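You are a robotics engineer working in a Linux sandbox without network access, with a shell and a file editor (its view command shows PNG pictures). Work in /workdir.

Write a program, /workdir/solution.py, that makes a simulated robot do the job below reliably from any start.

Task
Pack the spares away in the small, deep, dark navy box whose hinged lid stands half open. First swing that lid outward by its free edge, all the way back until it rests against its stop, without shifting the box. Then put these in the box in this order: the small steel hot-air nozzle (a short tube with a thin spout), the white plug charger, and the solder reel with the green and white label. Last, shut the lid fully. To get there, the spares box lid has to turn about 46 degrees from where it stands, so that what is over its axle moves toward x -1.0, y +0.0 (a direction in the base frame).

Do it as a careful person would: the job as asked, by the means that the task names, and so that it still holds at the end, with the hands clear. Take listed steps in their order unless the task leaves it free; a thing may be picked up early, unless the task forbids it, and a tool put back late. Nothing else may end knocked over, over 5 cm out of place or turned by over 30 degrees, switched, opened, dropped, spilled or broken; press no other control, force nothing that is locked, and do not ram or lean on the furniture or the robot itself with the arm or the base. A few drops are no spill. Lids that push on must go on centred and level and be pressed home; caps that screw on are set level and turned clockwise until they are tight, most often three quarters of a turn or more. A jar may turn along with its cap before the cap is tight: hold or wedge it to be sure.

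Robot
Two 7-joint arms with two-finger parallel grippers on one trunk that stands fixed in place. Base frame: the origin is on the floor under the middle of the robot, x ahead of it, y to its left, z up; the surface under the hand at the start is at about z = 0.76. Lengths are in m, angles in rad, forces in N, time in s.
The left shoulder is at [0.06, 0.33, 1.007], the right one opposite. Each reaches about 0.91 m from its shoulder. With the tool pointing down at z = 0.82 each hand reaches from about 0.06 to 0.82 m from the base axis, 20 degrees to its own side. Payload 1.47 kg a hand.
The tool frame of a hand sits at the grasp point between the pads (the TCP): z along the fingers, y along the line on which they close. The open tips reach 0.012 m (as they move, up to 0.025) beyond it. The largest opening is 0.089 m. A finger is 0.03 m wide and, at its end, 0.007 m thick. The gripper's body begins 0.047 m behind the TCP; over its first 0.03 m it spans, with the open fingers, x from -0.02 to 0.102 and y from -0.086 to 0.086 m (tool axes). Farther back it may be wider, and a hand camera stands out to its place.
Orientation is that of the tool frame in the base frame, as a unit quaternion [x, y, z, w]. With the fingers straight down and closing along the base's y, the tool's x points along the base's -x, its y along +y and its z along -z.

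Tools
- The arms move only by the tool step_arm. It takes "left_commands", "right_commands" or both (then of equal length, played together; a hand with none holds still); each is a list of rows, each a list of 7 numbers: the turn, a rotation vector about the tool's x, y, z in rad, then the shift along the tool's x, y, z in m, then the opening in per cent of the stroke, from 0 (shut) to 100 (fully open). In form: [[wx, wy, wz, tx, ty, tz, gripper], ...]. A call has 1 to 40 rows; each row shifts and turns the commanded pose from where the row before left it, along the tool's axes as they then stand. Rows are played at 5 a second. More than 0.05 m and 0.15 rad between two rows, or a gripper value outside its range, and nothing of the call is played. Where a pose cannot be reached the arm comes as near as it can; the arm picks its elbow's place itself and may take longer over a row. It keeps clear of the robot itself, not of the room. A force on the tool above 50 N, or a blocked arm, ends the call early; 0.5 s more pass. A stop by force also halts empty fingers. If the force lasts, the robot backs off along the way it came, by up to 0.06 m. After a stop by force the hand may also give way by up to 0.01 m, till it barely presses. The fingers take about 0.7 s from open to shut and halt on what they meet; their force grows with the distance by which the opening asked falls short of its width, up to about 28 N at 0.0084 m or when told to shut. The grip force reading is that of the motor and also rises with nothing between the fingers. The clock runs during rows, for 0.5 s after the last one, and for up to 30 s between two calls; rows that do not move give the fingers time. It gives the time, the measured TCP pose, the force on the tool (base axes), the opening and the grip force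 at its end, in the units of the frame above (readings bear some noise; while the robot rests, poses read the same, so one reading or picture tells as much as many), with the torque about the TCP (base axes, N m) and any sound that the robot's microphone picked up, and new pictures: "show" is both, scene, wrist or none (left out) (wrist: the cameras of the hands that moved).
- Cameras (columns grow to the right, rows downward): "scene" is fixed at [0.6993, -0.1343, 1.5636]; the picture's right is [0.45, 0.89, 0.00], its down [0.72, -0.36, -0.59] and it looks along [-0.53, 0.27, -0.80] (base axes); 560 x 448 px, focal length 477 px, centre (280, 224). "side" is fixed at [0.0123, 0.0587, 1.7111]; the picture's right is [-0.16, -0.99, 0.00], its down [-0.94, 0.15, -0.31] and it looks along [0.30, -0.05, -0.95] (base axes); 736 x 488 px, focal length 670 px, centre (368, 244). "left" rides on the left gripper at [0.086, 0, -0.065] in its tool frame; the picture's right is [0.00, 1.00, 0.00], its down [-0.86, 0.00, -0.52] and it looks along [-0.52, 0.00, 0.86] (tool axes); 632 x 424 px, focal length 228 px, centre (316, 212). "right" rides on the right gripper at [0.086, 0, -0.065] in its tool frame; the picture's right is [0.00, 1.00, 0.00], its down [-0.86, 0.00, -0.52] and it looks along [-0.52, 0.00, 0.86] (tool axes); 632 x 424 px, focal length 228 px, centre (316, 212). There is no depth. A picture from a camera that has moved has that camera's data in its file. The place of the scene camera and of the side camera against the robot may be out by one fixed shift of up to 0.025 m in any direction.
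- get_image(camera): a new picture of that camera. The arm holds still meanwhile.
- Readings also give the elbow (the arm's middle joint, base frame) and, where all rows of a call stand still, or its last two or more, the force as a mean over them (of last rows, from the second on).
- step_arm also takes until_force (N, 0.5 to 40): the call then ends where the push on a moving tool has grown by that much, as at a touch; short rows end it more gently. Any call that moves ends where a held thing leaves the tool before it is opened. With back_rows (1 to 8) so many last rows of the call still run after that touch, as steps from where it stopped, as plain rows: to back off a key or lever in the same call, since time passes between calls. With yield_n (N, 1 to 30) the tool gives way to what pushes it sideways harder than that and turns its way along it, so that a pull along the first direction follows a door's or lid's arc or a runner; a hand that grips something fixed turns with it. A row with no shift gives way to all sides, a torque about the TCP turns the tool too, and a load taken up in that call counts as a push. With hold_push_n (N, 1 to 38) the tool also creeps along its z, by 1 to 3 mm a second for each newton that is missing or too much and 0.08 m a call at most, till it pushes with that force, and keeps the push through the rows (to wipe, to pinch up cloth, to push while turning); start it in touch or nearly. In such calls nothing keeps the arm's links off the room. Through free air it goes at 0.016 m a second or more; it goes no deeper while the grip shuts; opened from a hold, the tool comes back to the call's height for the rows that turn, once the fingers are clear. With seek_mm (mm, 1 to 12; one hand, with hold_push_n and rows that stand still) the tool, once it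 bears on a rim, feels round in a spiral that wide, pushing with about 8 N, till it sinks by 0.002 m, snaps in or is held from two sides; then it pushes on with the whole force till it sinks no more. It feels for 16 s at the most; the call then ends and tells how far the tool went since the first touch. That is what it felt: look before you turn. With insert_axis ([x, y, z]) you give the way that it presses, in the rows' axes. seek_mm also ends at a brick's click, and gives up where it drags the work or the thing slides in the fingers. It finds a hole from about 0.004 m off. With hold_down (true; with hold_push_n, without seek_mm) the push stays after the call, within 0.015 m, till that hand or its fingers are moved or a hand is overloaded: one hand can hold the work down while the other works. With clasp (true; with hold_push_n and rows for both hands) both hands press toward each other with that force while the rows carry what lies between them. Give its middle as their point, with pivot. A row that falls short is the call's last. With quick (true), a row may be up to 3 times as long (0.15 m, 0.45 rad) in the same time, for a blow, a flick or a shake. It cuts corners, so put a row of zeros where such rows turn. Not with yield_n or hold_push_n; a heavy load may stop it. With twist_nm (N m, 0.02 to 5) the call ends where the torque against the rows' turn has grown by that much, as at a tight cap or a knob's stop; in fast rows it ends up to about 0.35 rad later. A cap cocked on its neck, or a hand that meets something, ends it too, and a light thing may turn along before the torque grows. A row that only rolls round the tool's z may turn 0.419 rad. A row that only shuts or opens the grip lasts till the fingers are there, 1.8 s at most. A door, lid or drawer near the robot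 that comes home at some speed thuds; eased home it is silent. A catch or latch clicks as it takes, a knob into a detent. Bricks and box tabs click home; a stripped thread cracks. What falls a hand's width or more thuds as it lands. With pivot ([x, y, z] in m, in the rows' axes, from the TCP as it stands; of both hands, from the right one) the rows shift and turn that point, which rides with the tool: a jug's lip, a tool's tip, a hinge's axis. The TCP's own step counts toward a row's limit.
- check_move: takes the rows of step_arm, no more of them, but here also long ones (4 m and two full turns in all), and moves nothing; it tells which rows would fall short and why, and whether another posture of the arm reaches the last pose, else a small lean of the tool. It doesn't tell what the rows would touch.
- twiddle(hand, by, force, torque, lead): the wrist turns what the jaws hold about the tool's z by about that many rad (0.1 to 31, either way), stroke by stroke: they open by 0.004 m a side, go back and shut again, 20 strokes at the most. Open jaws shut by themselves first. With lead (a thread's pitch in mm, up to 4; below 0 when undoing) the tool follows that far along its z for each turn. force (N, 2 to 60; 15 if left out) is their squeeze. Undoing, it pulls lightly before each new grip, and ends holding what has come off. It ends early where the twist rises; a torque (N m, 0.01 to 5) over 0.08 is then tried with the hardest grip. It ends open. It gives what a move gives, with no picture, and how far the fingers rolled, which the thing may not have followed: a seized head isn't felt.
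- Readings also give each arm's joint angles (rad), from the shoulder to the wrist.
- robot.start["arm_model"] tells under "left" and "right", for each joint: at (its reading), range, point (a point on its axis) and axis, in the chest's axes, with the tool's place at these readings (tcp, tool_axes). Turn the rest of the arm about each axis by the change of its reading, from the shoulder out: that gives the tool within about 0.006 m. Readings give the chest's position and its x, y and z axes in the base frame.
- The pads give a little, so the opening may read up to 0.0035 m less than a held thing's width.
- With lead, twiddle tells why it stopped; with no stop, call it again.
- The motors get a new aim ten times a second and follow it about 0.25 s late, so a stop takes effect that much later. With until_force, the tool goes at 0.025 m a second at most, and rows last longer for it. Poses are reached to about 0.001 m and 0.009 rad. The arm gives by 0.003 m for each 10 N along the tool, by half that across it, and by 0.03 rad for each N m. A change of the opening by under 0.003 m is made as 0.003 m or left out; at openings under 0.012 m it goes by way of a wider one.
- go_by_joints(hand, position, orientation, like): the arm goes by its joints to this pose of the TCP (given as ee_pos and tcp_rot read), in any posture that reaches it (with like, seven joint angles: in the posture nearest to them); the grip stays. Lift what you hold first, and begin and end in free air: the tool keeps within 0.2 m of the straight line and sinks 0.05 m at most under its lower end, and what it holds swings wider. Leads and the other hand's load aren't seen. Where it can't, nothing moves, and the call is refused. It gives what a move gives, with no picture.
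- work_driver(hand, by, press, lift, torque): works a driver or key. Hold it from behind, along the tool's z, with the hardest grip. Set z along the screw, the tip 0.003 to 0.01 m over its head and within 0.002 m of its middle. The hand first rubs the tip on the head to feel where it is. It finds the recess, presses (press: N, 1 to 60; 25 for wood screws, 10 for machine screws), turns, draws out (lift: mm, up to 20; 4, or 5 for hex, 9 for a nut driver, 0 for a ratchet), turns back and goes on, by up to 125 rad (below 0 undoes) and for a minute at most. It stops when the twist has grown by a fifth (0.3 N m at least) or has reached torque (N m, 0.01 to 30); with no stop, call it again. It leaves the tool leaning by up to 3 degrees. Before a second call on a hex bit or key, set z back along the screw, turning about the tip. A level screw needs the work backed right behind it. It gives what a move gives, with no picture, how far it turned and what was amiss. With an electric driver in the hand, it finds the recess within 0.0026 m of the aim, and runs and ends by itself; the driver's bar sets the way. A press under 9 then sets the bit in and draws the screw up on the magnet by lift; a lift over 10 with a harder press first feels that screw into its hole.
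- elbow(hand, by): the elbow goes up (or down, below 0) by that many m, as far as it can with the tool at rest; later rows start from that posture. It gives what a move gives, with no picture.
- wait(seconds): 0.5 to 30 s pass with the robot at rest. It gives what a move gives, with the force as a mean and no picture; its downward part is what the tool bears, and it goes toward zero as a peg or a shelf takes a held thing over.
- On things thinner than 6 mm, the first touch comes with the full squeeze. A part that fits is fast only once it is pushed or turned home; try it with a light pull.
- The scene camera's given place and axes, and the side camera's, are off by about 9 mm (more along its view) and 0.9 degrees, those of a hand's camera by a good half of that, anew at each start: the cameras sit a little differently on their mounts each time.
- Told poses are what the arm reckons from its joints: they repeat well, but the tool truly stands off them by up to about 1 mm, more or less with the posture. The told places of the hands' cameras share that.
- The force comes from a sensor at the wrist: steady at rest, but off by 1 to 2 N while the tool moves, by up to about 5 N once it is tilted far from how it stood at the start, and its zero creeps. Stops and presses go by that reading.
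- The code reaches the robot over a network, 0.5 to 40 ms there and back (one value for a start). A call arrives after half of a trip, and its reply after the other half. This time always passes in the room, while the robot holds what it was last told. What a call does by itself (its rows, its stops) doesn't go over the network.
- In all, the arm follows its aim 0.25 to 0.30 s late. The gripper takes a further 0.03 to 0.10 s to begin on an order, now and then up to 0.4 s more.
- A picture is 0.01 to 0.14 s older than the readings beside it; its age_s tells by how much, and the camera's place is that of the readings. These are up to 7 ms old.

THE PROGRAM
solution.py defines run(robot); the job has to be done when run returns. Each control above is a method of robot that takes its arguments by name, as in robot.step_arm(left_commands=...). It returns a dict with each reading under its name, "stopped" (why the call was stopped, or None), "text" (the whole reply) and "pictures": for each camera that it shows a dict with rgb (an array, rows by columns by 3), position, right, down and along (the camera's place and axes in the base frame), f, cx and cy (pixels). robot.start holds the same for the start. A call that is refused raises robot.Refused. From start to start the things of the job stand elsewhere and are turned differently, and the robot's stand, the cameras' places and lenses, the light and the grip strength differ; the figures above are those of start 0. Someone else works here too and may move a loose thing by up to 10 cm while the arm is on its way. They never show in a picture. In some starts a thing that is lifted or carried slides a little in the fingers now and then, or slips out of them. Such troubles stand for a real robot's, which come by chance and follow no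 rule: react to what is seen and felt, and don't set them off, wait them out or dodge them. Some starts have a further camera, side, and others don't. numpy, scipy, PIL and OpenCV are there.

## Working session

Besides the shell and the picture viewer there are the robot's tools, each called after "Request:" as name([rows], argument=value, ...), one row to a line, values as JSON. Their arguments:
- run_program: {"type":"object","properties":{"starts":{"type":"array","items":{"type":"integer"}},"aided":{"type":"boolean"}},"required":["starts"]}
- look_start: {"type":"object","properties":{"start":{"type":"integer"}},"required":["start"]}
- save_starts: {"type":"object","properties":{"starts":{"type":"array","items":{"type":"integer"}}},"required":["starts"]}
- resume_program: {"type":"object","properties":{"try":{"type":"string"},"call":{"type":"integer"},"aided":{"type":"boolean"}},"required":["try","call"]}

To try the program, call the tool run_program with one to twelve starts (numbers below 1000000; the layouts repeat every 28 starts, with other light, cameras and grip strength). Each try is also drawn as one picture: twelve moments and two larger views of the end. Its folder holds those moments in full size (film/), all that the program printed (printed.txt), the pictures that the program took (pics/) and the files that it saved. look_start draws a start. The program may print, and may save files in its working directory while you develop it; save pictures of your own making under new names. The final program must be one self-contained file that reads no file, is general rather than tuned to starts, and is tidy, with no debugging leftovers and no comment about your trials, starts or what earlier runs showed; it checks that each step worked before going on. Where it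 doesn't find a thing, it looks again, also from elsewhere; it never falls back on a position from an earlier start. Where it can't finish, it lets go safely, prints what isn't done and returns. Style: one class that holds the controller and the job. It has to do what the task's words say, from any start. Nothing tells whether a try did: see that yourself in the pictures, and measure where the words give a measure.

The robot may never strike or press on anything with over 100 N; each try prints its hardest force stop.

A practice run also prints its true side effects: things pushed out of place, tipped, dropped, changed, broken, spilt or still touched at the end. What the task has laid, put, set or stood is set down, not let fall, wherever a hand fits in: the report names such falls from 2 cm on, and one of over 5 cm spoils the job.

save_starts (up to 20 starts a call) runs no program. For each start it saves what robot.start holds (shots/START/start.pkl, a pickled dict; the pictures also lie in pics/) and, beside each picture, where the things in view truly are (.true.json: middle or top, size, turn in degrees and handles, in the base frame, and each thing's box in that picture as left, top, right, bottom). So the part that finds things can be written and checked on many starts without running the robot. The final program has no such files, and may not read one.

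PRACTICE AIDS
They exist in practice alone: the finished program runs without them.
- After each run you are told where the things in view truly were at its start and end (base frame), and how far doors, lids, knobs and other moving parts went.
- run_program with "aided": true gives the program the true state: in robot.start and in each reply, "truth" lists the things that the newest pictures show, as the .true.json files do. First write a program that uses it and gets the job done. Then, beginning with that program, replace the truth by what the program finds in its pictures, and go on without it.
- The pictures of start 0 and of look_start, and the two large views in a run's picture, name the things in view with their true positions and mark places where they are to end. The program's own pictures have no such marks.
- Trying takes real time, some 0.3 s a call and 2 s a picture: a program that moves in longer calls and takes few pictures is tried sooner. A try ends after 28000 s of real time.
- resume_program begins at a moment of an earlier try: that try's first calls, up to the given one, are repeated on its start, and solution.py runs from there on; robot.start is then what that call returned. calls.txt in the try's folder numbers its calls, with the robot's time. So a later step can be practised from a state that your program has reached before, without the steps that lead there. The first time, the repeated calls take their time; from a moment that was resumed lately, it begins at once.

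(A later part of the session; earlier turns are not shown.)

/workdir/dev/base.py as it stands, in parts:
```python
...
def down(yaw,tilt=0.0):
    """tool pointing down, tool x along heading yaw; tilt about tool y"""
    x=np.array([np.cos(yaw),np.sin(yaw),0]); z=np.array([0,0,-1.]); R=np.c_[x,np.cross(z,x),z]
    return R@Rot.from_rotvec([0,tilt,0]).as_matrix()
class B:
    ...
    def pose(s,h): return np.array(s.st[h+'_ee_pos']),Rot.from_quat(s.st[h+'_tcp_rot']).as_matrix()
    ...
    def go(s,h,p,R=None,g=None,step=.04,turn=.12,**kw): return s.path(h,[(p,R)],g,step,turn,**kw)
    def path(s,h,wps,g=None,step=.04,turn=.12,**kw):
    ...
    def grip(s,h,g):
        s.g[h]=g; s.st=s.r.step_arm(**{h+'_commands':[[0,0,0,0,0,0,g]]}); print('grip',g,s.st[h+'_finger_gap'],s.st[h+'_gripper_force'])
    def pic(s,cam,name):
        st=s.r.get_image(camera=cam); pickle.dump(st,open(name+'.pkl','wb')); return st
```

View /tmp/m.png

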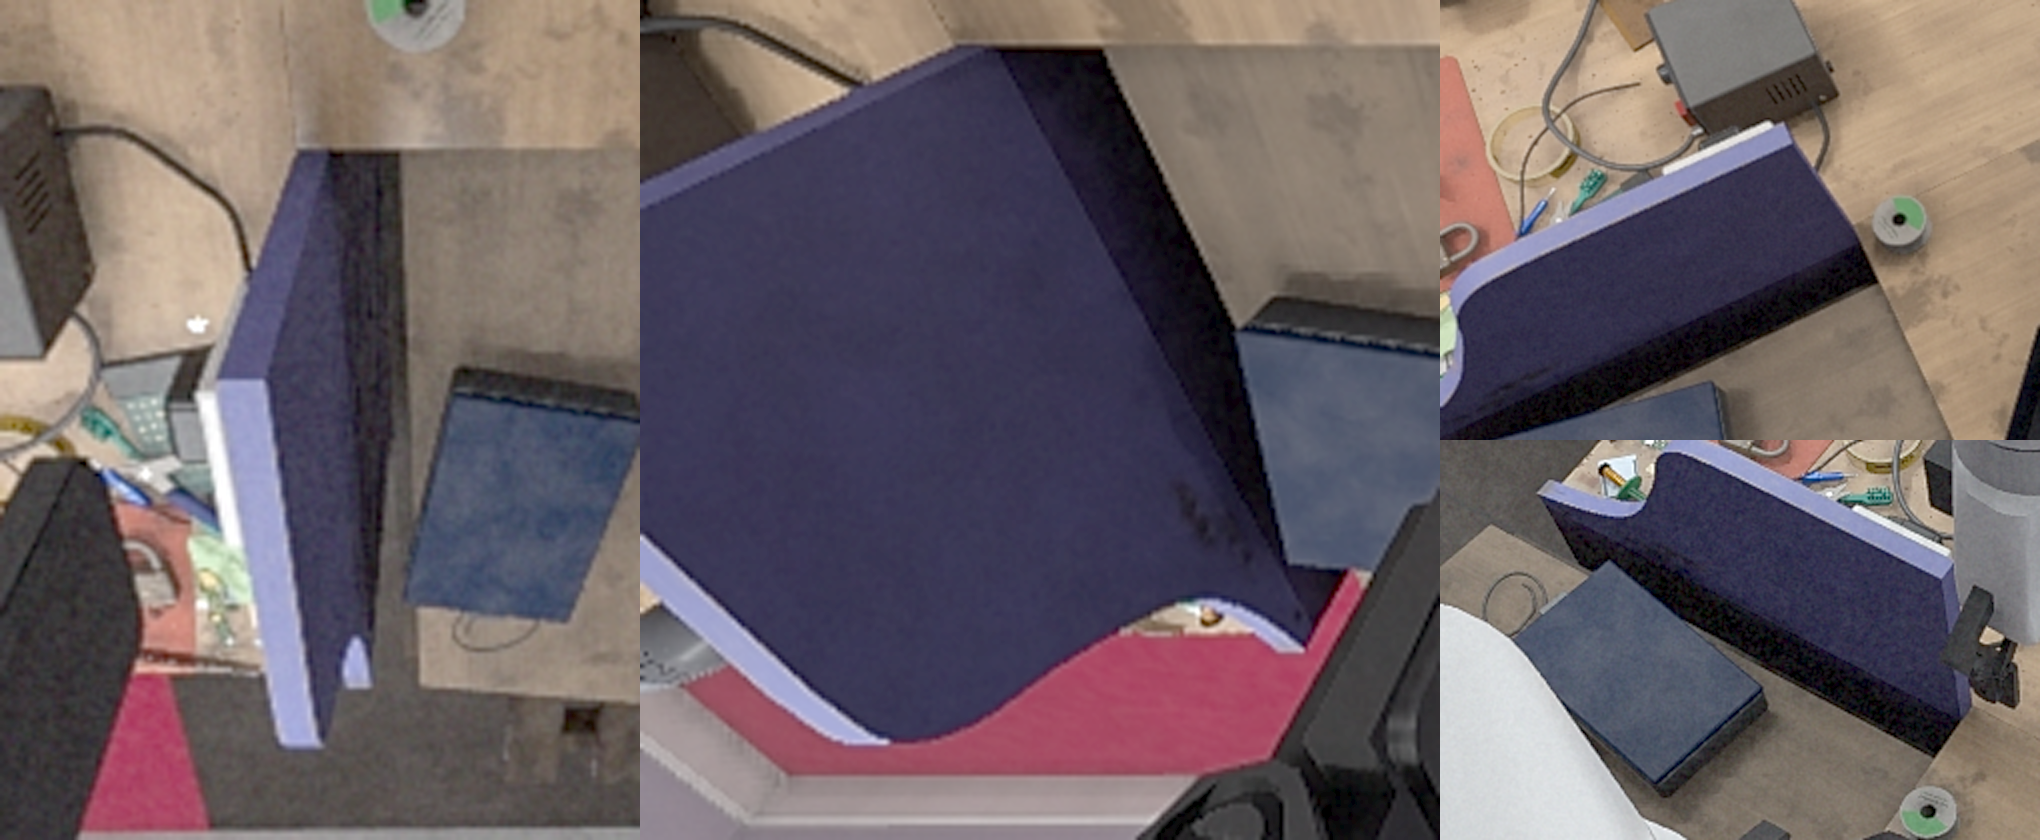

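```bash
cd /workdir; cat > dev/geo.py <<'E'
import pickle,numpy as np
def ray(p,u,v): 
    d=p['along']+p['right']*(u-p['cx'])/p['f']+p['down']*(v-p['cy'])/p['f']; return d/np.linalg.norm(d)
def hit(p,u,v,ax,val):
    d=ray(p,u,v); return p['position']+d*(val-p['position'][ax])/d[ax]
def tri(obs):
    A=np.zeros((3,3));b=np.zeros(3)
    for p,u,v in obs:
        d=ray(p,u,v);M=np.eye(3)-np.outer(d,d);A+=M;b+=M@p['position']
    return np.linalg.solve(A,b)
def proj(p,X):
    d=np.asarray(X)-p['position']; z=d@p['along']
    return np.stack([p['cx']+p['f']*(d@p['right'])/z,p['cy']+p['f']*(d@p['down'])/z],-1)
def shot(s): return pickle.load(open(f'/workdir/shots/{s}/start.pkl','rb'))
np.set_printoptions(precision=4,suppress=True,linewidth=170)
E
cd dev; python3 - <<'E'
from geo import *
P=shot(0)['pictures'];r=P['right']
a=hit(r,275,187.5,2,.76);b=hit(r,282.5,187.5,2,.76);print(a,b)
print(hit(r,254.5,245,0,a[0]),hit(r,266.75,245,0,a[0]),hit(r,280,336,1,b[1]),hit(r,292.5,322,1,b[1]))
l=P['left']; print(hit(l,62,170+742/4,1,b[1]), hit(l,0,170+535/4,1,b[1]))
q=pickle.load(open('../runs/003_start0/a0.pkl','rb'))['pictures']['right']
print(tri([(r,266.75,245),(q,18,297)]))
E
```

```text
[ 0.4899 -0.2269  0.76  ] [ 0.4899 -0.2106  0.76  ]
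[ 0.4899 -0.2265  0.9548] [ 0.4899 -0.2088  0.9549] [ 0.7307 -0.2106  0.9473] [ 0.9333 -0.2106  0.7851]
[ 0.7283 -0.2106  0.9531] [ 0.5888 -0.2106  0.9566]
[ 0.4855 -0.2076  0.9594]
```

```bash
cd /workdir/dev; cat > kin.py <<'E'
import numpy as np
from scipy.spatial.transform import Rotation as Rot
class Arm:
    def __init__(s,m,chest,axes):
        s.at=np.array(m['at']);s.rng=np.array(m['range']);C=np.array(axes).T;c=np.array(chest)
        s.pt=np.array(m['point'])@C.T+c;s.ax=np.array(m['axis'])@C.T;s.ax/=np.linalg.norm(s.ax,axis=1)[:,None]
        s.tcp=C@m['tcp']+c;s.R=Rot.from_matrix(C@np.array(m['tool_axes']).T).as_matrix()
    def fk(s,q):
        Rs=Rot.from_rotvec(s.ax*(q-s.at)[:,None]).as_matrix();R=np.eye(3);t=np.zeros(3);P=[];A=[]
        for i in range(7):
            P.append(R@s.pt[i]+t);A.append(R@s.ax[i]);t=t+R@(s.pt[i]-Rs[i]@s.pt[i]);R=R@Rs[i]
        return R@s.tcp+t,R@s.R,np.array(P),np.array(A)
    def ik(s,q,p,R,W=np.ones(7)):
        q=np.array(q,float)
        for _ in range(30):
            p0,R0,P,A=s.fk(q);e=np.r_[p-p0,Rot.from_matrix(R@R0.T).as_rotvec()]
            if np.abs(e).max()<2e-4:break
            J=np.r_[np.cross(A,p0-P).T,A.T]*W;q+=W*(J.T@np.linalg.solve(J@J.T+1e-4*np.eye(6),e))
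        return q
E
python3 - <<'E'
from geo import *; from kin import *; from base import down
d=shot(0);pi=np.pi
def sim(h,q,wps):
    a=Arm(d['arm_model'][h],d['chest position'],d['chest axes']);q=np.array(q)
    for p1,R1,true in wps:
        p,R,_,_=a.fk(q);w=Rot.from_matrix(R.T@R1).as_rotvec()
        for t in np.linspace(0,1,30)[1:]: q=a.ik(q,p+(np.array(p1)-p)*t,R@Rot.from_rotvec(w*t).as_matrix())
        print(q,'\n',np.array(true),a.fk(np.array(true))[0],a.fk(q)[2][3],a.fk(np.array(true))[2][3]); q=np.array(true)
sim('left',d['left_joint angles'],[([.35,.4,1.1],down(pi),[1.075,-1.002,-0.698,2.143,-0.593,1.82,-2.658]),([.286,.19,1],down(pi/2+.9),[1.415,-0.965,-0.606,2.545,-0.489,1.477,-2.726]),([.286,.18,.85],down(pi/2+.9),[1.422,-0.77,-0.911,2.838,-0.723,0.981,-2.681]),([.286,.19,1],down(pi/2+.9),[1.417,-0.97,-0.607,2.545,-0.494,1.48,-2.724]),([.2,.02,1],down(pi),[1.515,-0.482,-0.311,2.379,-0.148,1.234,-1.852])])
sim('right',d['right_joint angles'],[([.44,0,1],down(pi),[1.084,0.101,-0.387,1.834,0.04,1.216,-2.456])])
E
```

```text
[ 1.0825 -1.0023 -0.6999  2.1422 -0.5953  1.8247 -2.6537] 
 [ 1.075 -1.002 -0.698  2.143 -0.593  1.82  -2.658] [0.35   0.4006 1.1005] [-0.0162  0.5451  1.1987] [-0.0178  0.5444  1.1988]
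[ 1.4204 -0.9618 -0.6102  2.5402 -0.4915  1.4794 -2.7241] 
 [ 1.415 -0.965 -0.606  2.545 -0.489  1.477 -2.726] [0.2848 0.1902 0.9996] [0.0571 0.5481 1.21  ] [0.0556 0.5486 1.2094]
[ 1.4238 -0.7658 -0.9078  2.839  -0.7206  0.9754 -2.6767] 
 [ 1.422 -0.77  -0.911  2.838 -0.723  0.981 -2.681] [0.2865 0.1816 0.8502] [0.0743 0.5142 1.2407] [0.0739 0.5153 1.2398]
[ 1.4179 -0.96   -0.6089  2.5402 -0.4899  1.4781 -2.7261] 
 [ 1.417 -0.97  -0.607  2.545 -0.494  1.48  -2.724] [0.2853 0.191  1.0001] [0.0565 0.5477 1.2104] [0.0559 0.5496 1.2083]
[ 1.5187 -0.4887 -0.3149  2.3842 -0.1548  1.2294 -1.8513] 
 [ 1.515 -0.482 -0.311  2.379 -0.148  1.234 -1.852] [0.1992 0.0195 0.9999] [0.0711 0.4246 1.2892] [0.0706 0.4226 1.2898]
[ 1.1073  0.0993 -0.4115  1.837   0.0425  1.214  -2.4584] 
 [ 1.084  0.101 -0.387  1.834  0.04   1.216 -2.456] [0.4402 0.0003 0.9998] [ 0.1131 -0.2702  1.2938] [ 0.1139 -0.27    1.2937]
```

```bash
cd /workdir; cat > solution.py <<'E'
import sys,os; sys.path.insert(0,'/workdir/dev')
from base import *
np.set_printoptions(precision=4,suppress=True)
def run(robot):
    b=B(robot); pi=np.pi
    def T(n): return [t for t in b.st['truth'] if t['name']==n][0]
    lid=T('spares box lid'); box=T('navy spares box')
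    yaw=np.radians(box['yaw']); V=np.array([-np.sin(yaw),np.cos(yaw),0]); H=np.array(lid['pivot']); Z=np.array([0,0,1.])
    # gripper pictures: left hand looks at right hand
    b.go('left',[.40,.22,1.05]); 
    b.go('right',[.40,-.05,1.06],down(pi))
    b.go('right',[.40,-.05,1.06],down(pi/2+.1))
    b.go('left',[.40,.15,1.10],down(pi/2,-.7))
    for g in (100,60,30,0):
        b.grip('right',g); b.grip('right',g); st=b.pic('left',f'g{g}'); pickle.dump(b.st,open(f'gs{g}.pkl','wb'))
    b.go('right',[.40,-.05,1.06],down(0),g=100); b.pic('left','gside'); pickle.dump(b.st,open(f'gsside.pkl','wb'))
    b.go('left',[.35,.35,1.1],down(pi))
    R=down(np.arctan2(-V[1],-V[0]))
    b.go('right',H-V*.1+Z*.2,R,g=0); b.pic('right','b0')
    def tcp(th,r,off): 
        th=np.radians(th); return H-V*(r*np.cos(th))+Z*(r*np.sin(th))+off
    off=-V*.015+Z*(.025-.012)
    b.go('right',tcp(54,.108,off)-V*.012+Z*.04); b.go('right',tcp(54,.108,off)-V*.012); b.pic('right','b1')
    for th in (54,58,62,70,80,90,95,98,100,102,104):
        b.go('right',tcp(th,.108,off),step=.005,until_force=6); s=robot.get_image(camera='scene'); b.st['truth']=s['truth']
        print('   ',th,T('spares box lid')['now'],T('navy spares box')['centre'],T('navy spares box')['tilt'])
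        if b.st['stopped']: break
    p,_=b.pose('right'); b.go('right',p-V*.02); b.go('right',p-V*.02+Z*.05); b.pic('right','b2')
    b.go('right',H-V*.05+Z*.12); b.pic('right','b3');print(b.st['text'])
E
```

```text
(no output)
```

Request:
run_program(starts=[0], aided=true)

```text
start 0: the program ran to its end; ended at 41 s after 51 calls; force stops 0; side effects: none; picture: runs/004_start0/film.png
truly, at the start (base frame, m): spares box lid middle [0.316, 0.06, 0.877], turned to 53.8 degrees (shut 0.0, open 100.0); spare hot-air nozzle middle [0.286, 0.167, 0.777], turned -42.0 degrees; navy spares box middle [0.339, 0.061, 0.797], turned 93.0 degrees; plug charger middle [0.214, 0.018, 0.772], turned 109.0 degrees; solder reel middle [0.404, -0.162, 0.772], turned 137.0 degrees; soldering station plug middle [0.54, -0.242, 0.91], turned 0.0 degrees; opened phone housing middle [0.54, 0.18, 0.753], turned 170.0 degrees; orange keypad flex middle [0.536, 0.159, 0.753], turned 162.0 degrees; soldering station cord middle [0.521, -0.279, 0.795]
truly, at the end (base frame, m): spares box lid middle [0.273, 0.058, 0.884], turned to 99.8 degrees (shut 0.0, open 100.0); spare hot-air nozzle middle [0.286, 0.167, 0.777], turned -42.0 degrees; navy spares box middle [0.335, 0.061, 0.797], turned 93.0 degrees; plug charger middle [0.214, 0.018, 0.772], turned 109.0 degrees; solder reel middle [0.404, -0.162, 0.772], turned 137.0 degrees; orange keypad flex middle [0.536, 0.159, 0.753], turned 162.0 degrees; opened phone housing middle [0.54, 0.18, 0.753], turned 170.0 degrees; soldering station plug middle [0.54, -0.242, 0.91], turned 0.0 degrees; soldering station cord middle [0.521, -0.279, 0.795]
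truly, parts that move: spares box lid turns from 0 (shut) to 100 (open) degrees: 53.8 at the start, 53.8 to 100 on the way, 99.8 at the end; tool case lid turns from 0 (shut) to 105 (open) degrees: -0 at the start, -0 to -0 on the way, -0 at the end
0, -0.1, 0.1] gap 0.0 q [1.056, 0.016, -0.08, 2.066, 0.005, 1.056, 0.925] None
    80 79.6 [0.339, 0.061, 0.797] 0
right t 33.8 at [0.3038 0.0599 0.9558] err [-0.0002  0.0001  0.0008] F [0.0, 0.2, 0.2] gap 0.0 q [1.07, -0.023, -0.059, 2.101, 0.002, 1.058, 0.962] None
    90 90.2 [0.339, 0.061, 0.797] 0
right t 34.8 at [0.2943 0.0591 0.9541] err [-0.0003 -0.0002 -0.0005] F [0.0, 0.5, 0.4] gap 0.0 q [1.077, -0.038, -0.049, 2.124, 0.002, 1.052, 0.979] None
    95 96.0 [0.339, 0.061, 0.797] 0
right t 35.8 at [0.2896 0.0593 0.9545] err [0.0006 0.0003 0.0006] F [0.1, 0.2, 0.1] gap 0.0 q [1.08, -0.047, -0.044, 2.133, 0.002, 1.052, 0.988] None
    98 98.6 [0.339, 0.061, 0.797] 0
right t 36.7 at [0.285  0.0589 0.9534] err [-0.0003  0.0001  0.    ] F [0.3, 0.1, 0.1] gap 0.0 q [1.084, -0.054, -0.038, 2.145, 0.0, 1.047, 0.997] None
    100 100.0 [0.338, 0.061, 0.798] 1
right t 37.5 at [0.2811 0.0583 0.9524] err [-0.0005 -0.0003 -0.0002] F [0.3, 0.4, 0.3] gap 0.0 q [1.086, -0.061, -0.033, 2.155, 0.0, 1.044, 1.004] None
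    102 100.0 [0.336, 0.061, 0.798] 1
right t 38.3 at [0.2782 0.0588 0.9518] err [0.0003 0.0004 0.    ] F [0.1, 0.3, 0.5] gap 0.0 q [1.089, -0.065, -0.03, 2.161, 0.002, 1.04, 1.011] None
    104 100.0 [0.334, 0.061, 0.799] 2
right t 39.2 at [0.2977 0.0591 0.9514] err [-0.0005 -0.0007 -0.0004] F [0.1, 0.1, 0.2] gap 0.0 q [1.068, -0.03, -0.047, 2.122, 0.003, 1.047, 0.97] None
right t 40.1 at [0.2985 0.0603 1.0022] err [0.0003 0.0005 0.0004] F [-0.1, 0.1, -0.1] gap 0.0 q [1.058, -0.066, -0.037, 2.014, 0.0, 1.189, 0.974] None
right t 41.2 at [0.3389 0.0616 0.9538] err [-0.     -0.     -0.0002] F [0.3, 0.3, 0.4] gap 0.0 q [1.016, 0.049, -0.066, 2.025, 0.009, 1.066, 0.897] None
time_s: 41.2
left_ee_pos: [0.3496, 0.3504, 1.0999]
left_tcp_rot: [0.0, 1.0, 0.0, 0.002]
left_wrist_force: [-0.2, 0.0, 0.1]
left_ft_torque: [0.0, -0.02, 0.0]
left_finger_gap: 0.0887
left_gripper_force: 0.0
left_joint angles: [1.972, -1.532, -0.555, 2.061, -0.887, 2.389, -1.922]
left_elbow: [0.199, 0.5871, 1.0631]
right_ee_pos: [0.3389, 0.0616, 0.9538]
right_tcp_rot: [1.0, 0.024, -0.001, -0.002]
right_wrist_force: [0.3, 0.3, 0.4]
right_ft_torque: [-0.05, 0.04, 0.01]
right_finger_gap: 0.0
right_gripper_force: 23.2
right_joint angles: [1.016, 0.049, -0.066, 2.025, 0.009, 1.066, 0.897]
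right_elbow: [0.0978, -0.2749, 1.2971]
right joints allow a turn about the tool's z of: [2.094, -3.84]
chest position: [-0.0001, 0.0003, 1.0071]
chest axes: [[1.0, 0.0, 0.0], [0.0, 1.0, 0.0], [0.0, 0.0, 1.0]]
```

```bash
cd /workdir/runs/004_start0; grep -A1 -E "^right t (2[5-9]|3[0-3])" printed.txt | cut -c1-110; python3 -c "
import cv2,numpy as np,pickle
ims=[pickle.load(open(f+'.pkl','rb'))['pictures'].popitem()[1]['rgb'][...,::-1] for f in ['g100','g60','g30','g0','gside','b0','b1','b2','b3']]
g=lambda i:(255*(i/255.)**0.6).astype('uint8')
cv2.imwrite('/tmp/m.png',g(np.vstack([np.hstack(ims[i:i+3]) for i in (0,3,6)])))"
```

```text
right t 25.4 at [0.3785 0.0642 0.9744] err [-0.0009  0.0005  0.    ] F [0.1, 0.8, 0.7] gap 0.0 q [0.897, 0.117
right t 26.4 at [0.3799 0.0638 0.9336] err [ 0.0005  0.0001 -0.0008] F [-0.1, 0.2, 0.4] gap 0.0 q [1.012, 0.15
right t 27.6 at [0.3672 0.063  0.9348] err [-0.0002 -0.0001  0.0004] F [0.2, 0.1, 0.2] gap 0.0 q [1.021, 0.126
    54 53.8 [0.339, 0.061, 0.797] 0
right t 28.6 at [0.3615 0.0624 0.9388] err [ 0.0004 -0.0004  0.0002] F [0.1, 0.4, 0.1] gap 0.0 q [1.026, 0.108
    58 57.3 [0.339, 0.061, 0.797] 0
right t 29.7 at [0.354  0.0626 0.9423] err [-0.0006  0.0002 -0.0001] F [0.4, 0.5, 0.1] gap 0.0 q [1.033, 0.089
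    62 62.0 [0.339, 0.061, 0.797] 0
right t 30.9 at [0.3411 0.0621 0.949 ] err [0.0002 0.0004 0.0005] F [0.5, 0.2, 0.1] gap 0.0 q [1.044, 0.058, -
    70 69.4 [0.339, 0.061, 0.797] 0
right t 32.3 at [0.3231 0.0603 0.9528] err [ 0.0004 -0.0005 -0.0006] F [0.0, -0.1, 0.1] gap 0.0 q [1.056, 0.01
    80 79.6 [0.339, 0.061, 0.797] 0
right t 33.8 at [0.3038 0.0599 0.9558] err [-0.0002  0.0001  0.0008] F [0.0, 0.2, 0.2] gap 0.0 q [1.07, -0.023
    90 90.2 [0.339, 0.061, 0.797] 0
```

View /tmp/m.png

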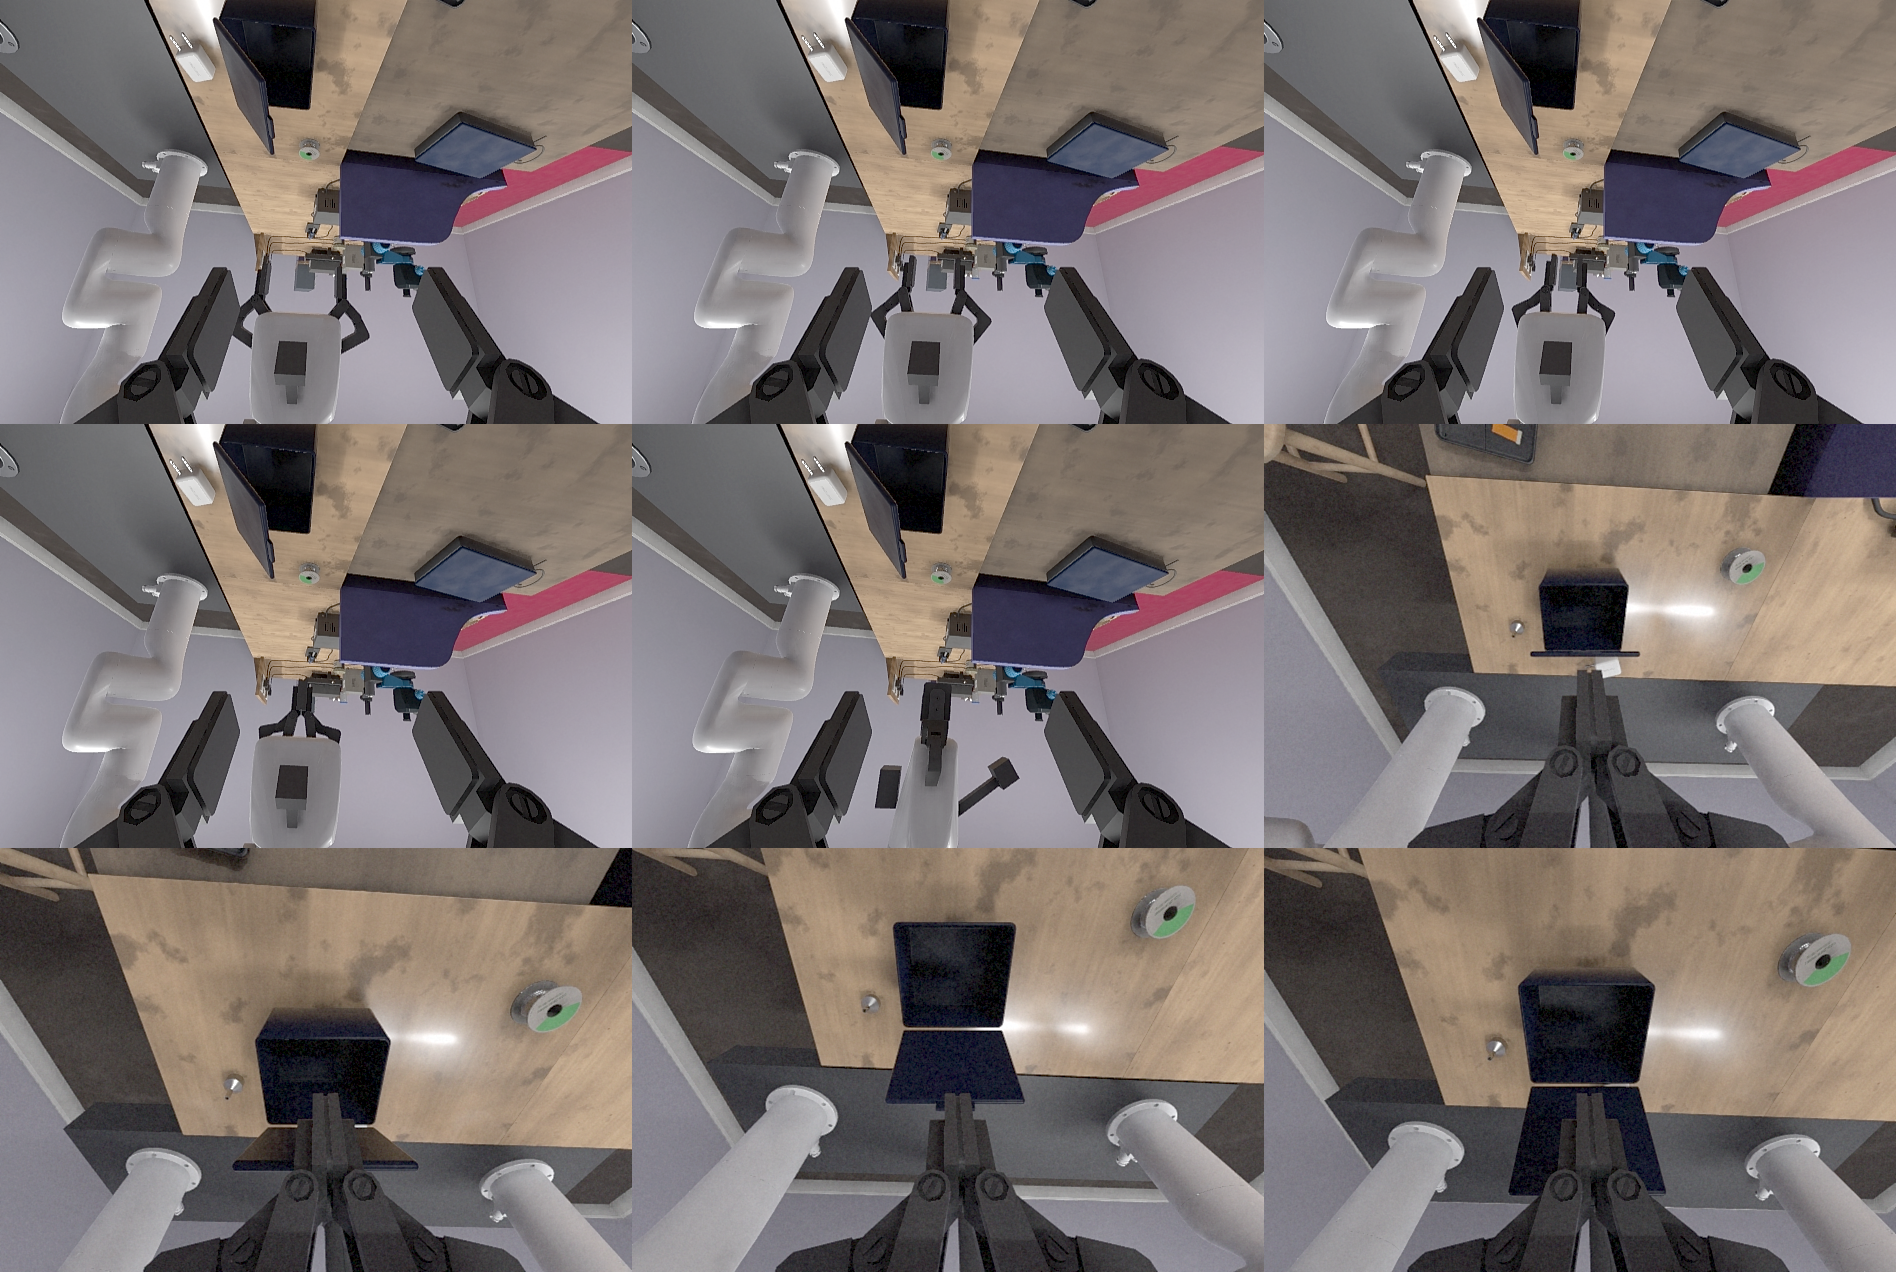

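```bash
cd /workdir/dev; python3 - <<'E'
from geo import *; import cv2
from scipy.spatial.transform import Rotation as Rot
out=[]
for n,m,ax in [('g100','gs100',1),('g60','gs60',1),('g30','gs30',1),('g0','gs0',1),('gside','gsside',0)]:
    p=pickle.load(open(f'../runs/004_start0/{n}.pkl','rb'))['pictures']['left']; st=pickle.load(open(f'../runs/004_start0/{m}.pkl','rb'))
    t=np.array(st['right_ee_pos']);R=Rot.from_quat(st['right_tcp_rot']).as_matrix(); print(st['right_finger_gap'])
    k=3000; a=np.arange(-.11,.11,1/k); z=np.arange(-.15,.04,1/k); A,Z=np.meshgrid(a,z)
    X=t+A[...,None]*R[:,ax]+Z[...,None]*R[:,2]; uv=proj(p,X).astype('float32')
    im=cv2.remap(p['rgb'][...,::-1],uv[...,0]-.5,uv[...,1]-.5,cv2.INTER_CUBIC); im=(255*(im/255.)**0.6).astype('uint8')
    for v in np.arange(-.1,.11,.02):
        x=int((v+.11)*k); cv2.line(im,(x,0),(x,1000),(0,255,255),1); cv2.putText(im,'%d'%round(v*1000),(x+2,12),0,.45,(0,0,255))
    for v in np.arange(-.14,.04,.02):
        y=int((v+.15)*k); cv2.line(im,(0,y),(1000,y),(0,255,255),1); cv2.putText(im,'%d'%round(v*1000),(0,y-2),0,.45,(0,0,255))
    out.append(im)
out.append(out[0]*0)
cv2.imwrite('/tmp/m.png',np.vstack([np.hstack(out[:3]),np.hstack(out[3:])]))
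E
```

```text
0.0887
0.0528
0.0268
0.0
0.0887
```

View /tmp/m.png

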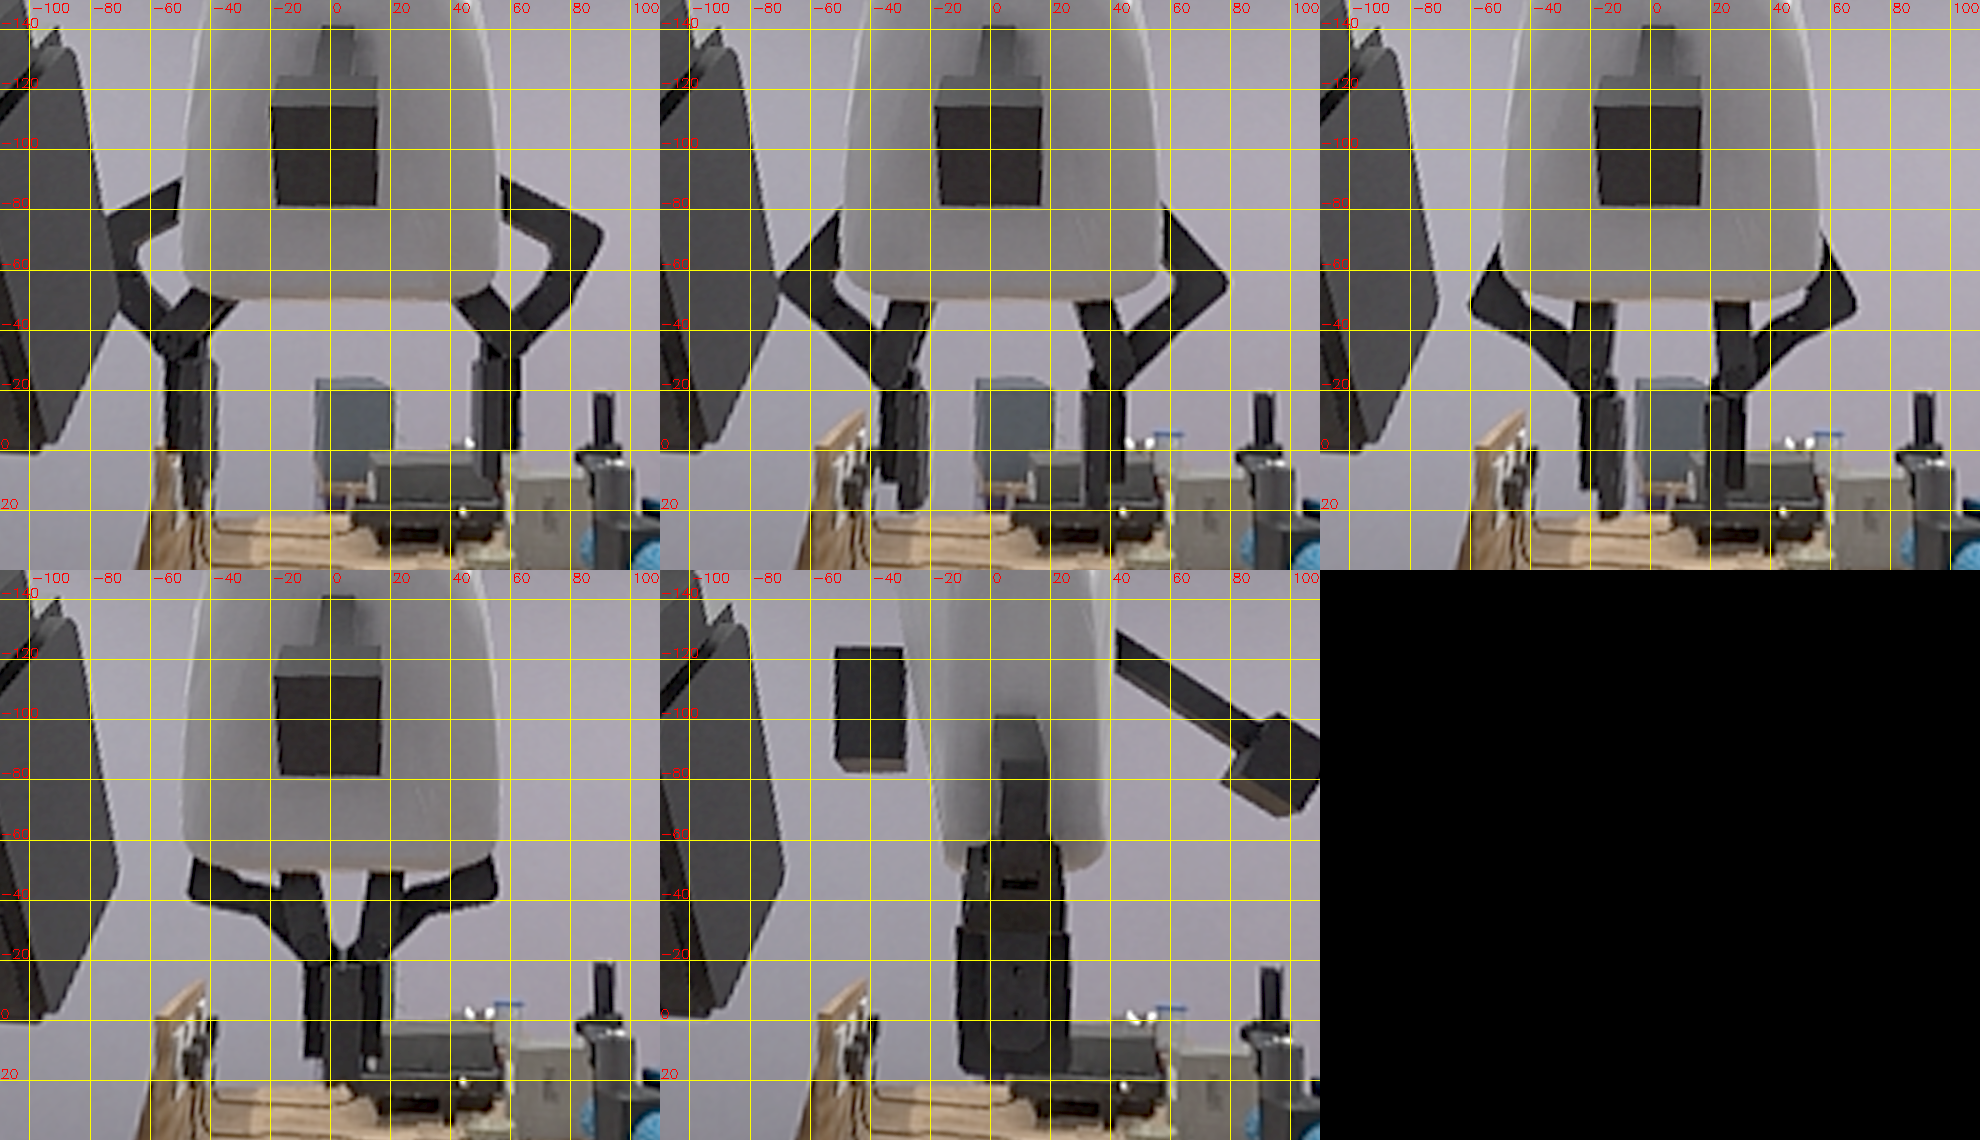

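```bash
cd /workdir; cat > dev/base.py <<'E'
import numpy as np, pickle, cv2
from scipy.spatial.transform import Rotation as Rot
np.set_printoptions(precision=4,suppress=True,linewidth=170)
SIDE={'left':1,'right':-1}
def wrap(a): return (a+np.pi)%(2*np.pi)-np.pi
def down(yaw,tilt=0.0):
    x=np.array([np.cos(yaw),np.sin(yaw),0]); z=np.array([0,0,-1.]); R=np.c_[x,np.cross(z,x),z]
    return R@Rot.from_rotvec([0,tilt,0]).as_matrix()
class B:
    def __init__(s,robot):
        s.r=robot; s.st=robot.start; s.g={'left':100,'right':100}; s.log=[]; s.verbose=True
    def pose(s,h): return np.array(s.st[h+'_ee_pos']),Rot.from_quat(s.st[h+'_tcp_rot']).as_matrix()
    def az(s,h,p): return np.arctan2(p[1]-.33*SIDE[h],p[0]-.06)
    def go(s,h,p1,yaw=None,pitch=None,g=None,step=.04,turn=.13,**kw):
        if g is not None: s.g[h]=g
        p,R=s.pose(h); p1=np.array(p1,float)
        y0=np.arctan2(R[0,1],-R[1,1])+np.pi; y0=np.arctan2(R[0,1],-R[1,1]); t0=np.arcsin(R[2,0])
        yaw=y0 if yaw is None else yaw; pitch=t0 if pitch is None else pitch
        j=s.st[h+'_joint angles'][6]; daz=wrap(s.az(h,p1)-s.az(h,p))
        j1=wrap(j+SIDE[h]*(yaw-y0-daz)); dy=(j1-j)*SIDE[h]+daz
        n=int(max(1,np.ceil(np.linalg.norm(p1-p)/step),np.ceil(np.hypot(dy,pitch-t0)/turn))); rows=[]; pa=p
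        for i in range(1,n+1):
            pb=p+(p1-p)*i/n; Rb=down(y0+dy*i/n,t0+(pitch-t0)*i/n)
            rows.append([*map(float,Rot.from_matrix(R.T@Rb).as_rotvec()),*map(float,R.T@(pb-pa)),float(s.g[h])]); pa,R=pb,Rb
        for i in range(0,len(rows),40):
            s.st=s.r.step_arm(**{h+'_commands':rows[i:i+40]},**kw)
            if s.st['stopped']: break
        p,R2=s.pose(h)
        if s.verbose: print(h,'t',s.st['time_s'],'at',p,'err',np.round(1000*(p-p1),1),np.round(Rot.from_matrix(R.T@R2).as_rotvec(),3),'F',s.st[h+'_wrist_force'],'gap',s.st[h+'_finger_gap'],'q',s.st[h+'_joint angles'],'j7pred %.2f'%j1,s.st['stopped'])
        return s.st
    def grip(s,h,g):
        s.g[h]=g; s.st=s.r.step_arm(**{h+'_commands':[[0,0,0,0,0,0,g]]}); print('grip',g,s.st[h+'_finger_gap'],s.st[h+'_gripper_force'])
    def pic(s,cam,name):
        st=s.r.get_image(camera=cam); p,R=s.pose(cam) if cam in SIDE else (None,None)
        s.log.append(dict(name=name,hand=cam,pic=st['pictures'][cam],tcp=p,R=R,gap=s.st.get(cam+'_finger_gap'),truth=st.get('truth'))); s.truth=st.get('truth'); return st
    def save(s):
        for h in SIDE:
            st=s.r.start; s.log.append(dict(name='start',hand=h,pic=st['pictures'][h],tcp=np.array(st[h+'_ee_pos']),R=Rot.from_quat(st[h+'_tcp_rot']).as_matrix(),gap=st[h+'_finger_gap'],truth=st.get('truth')))
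        pickle.dump(s.log,open('log.pkl','wb'))
    def survey(s,h):
        k=SIDE[h]; pi=np.pi
        for x,y,z,yaw,pitch in [(.31,.14,1.10,pi,0),(.45,-.08,1.08,-pi/2,.15),(.55,.08,1.08,.3,-.2)]:
            s.go(h,[x,k*y,z],k*yaw,pitch); s.pic(h,'survey')
    def park(s,h): s.go(h,[.36,.42*SIDE[h],1.12],-SIDE[h]*2.2,0)
E
cat > solution.py <<'E'
import sys,os; sys.path.insert(0,'/workdir/dev')
from base import *
def run(robot):
    b=B(robot); pi=np.pi
    b.park('left'); b.survey('right'); b.park('right'); b.survey('left'); b.save()
E
```

```text
(no output)
```

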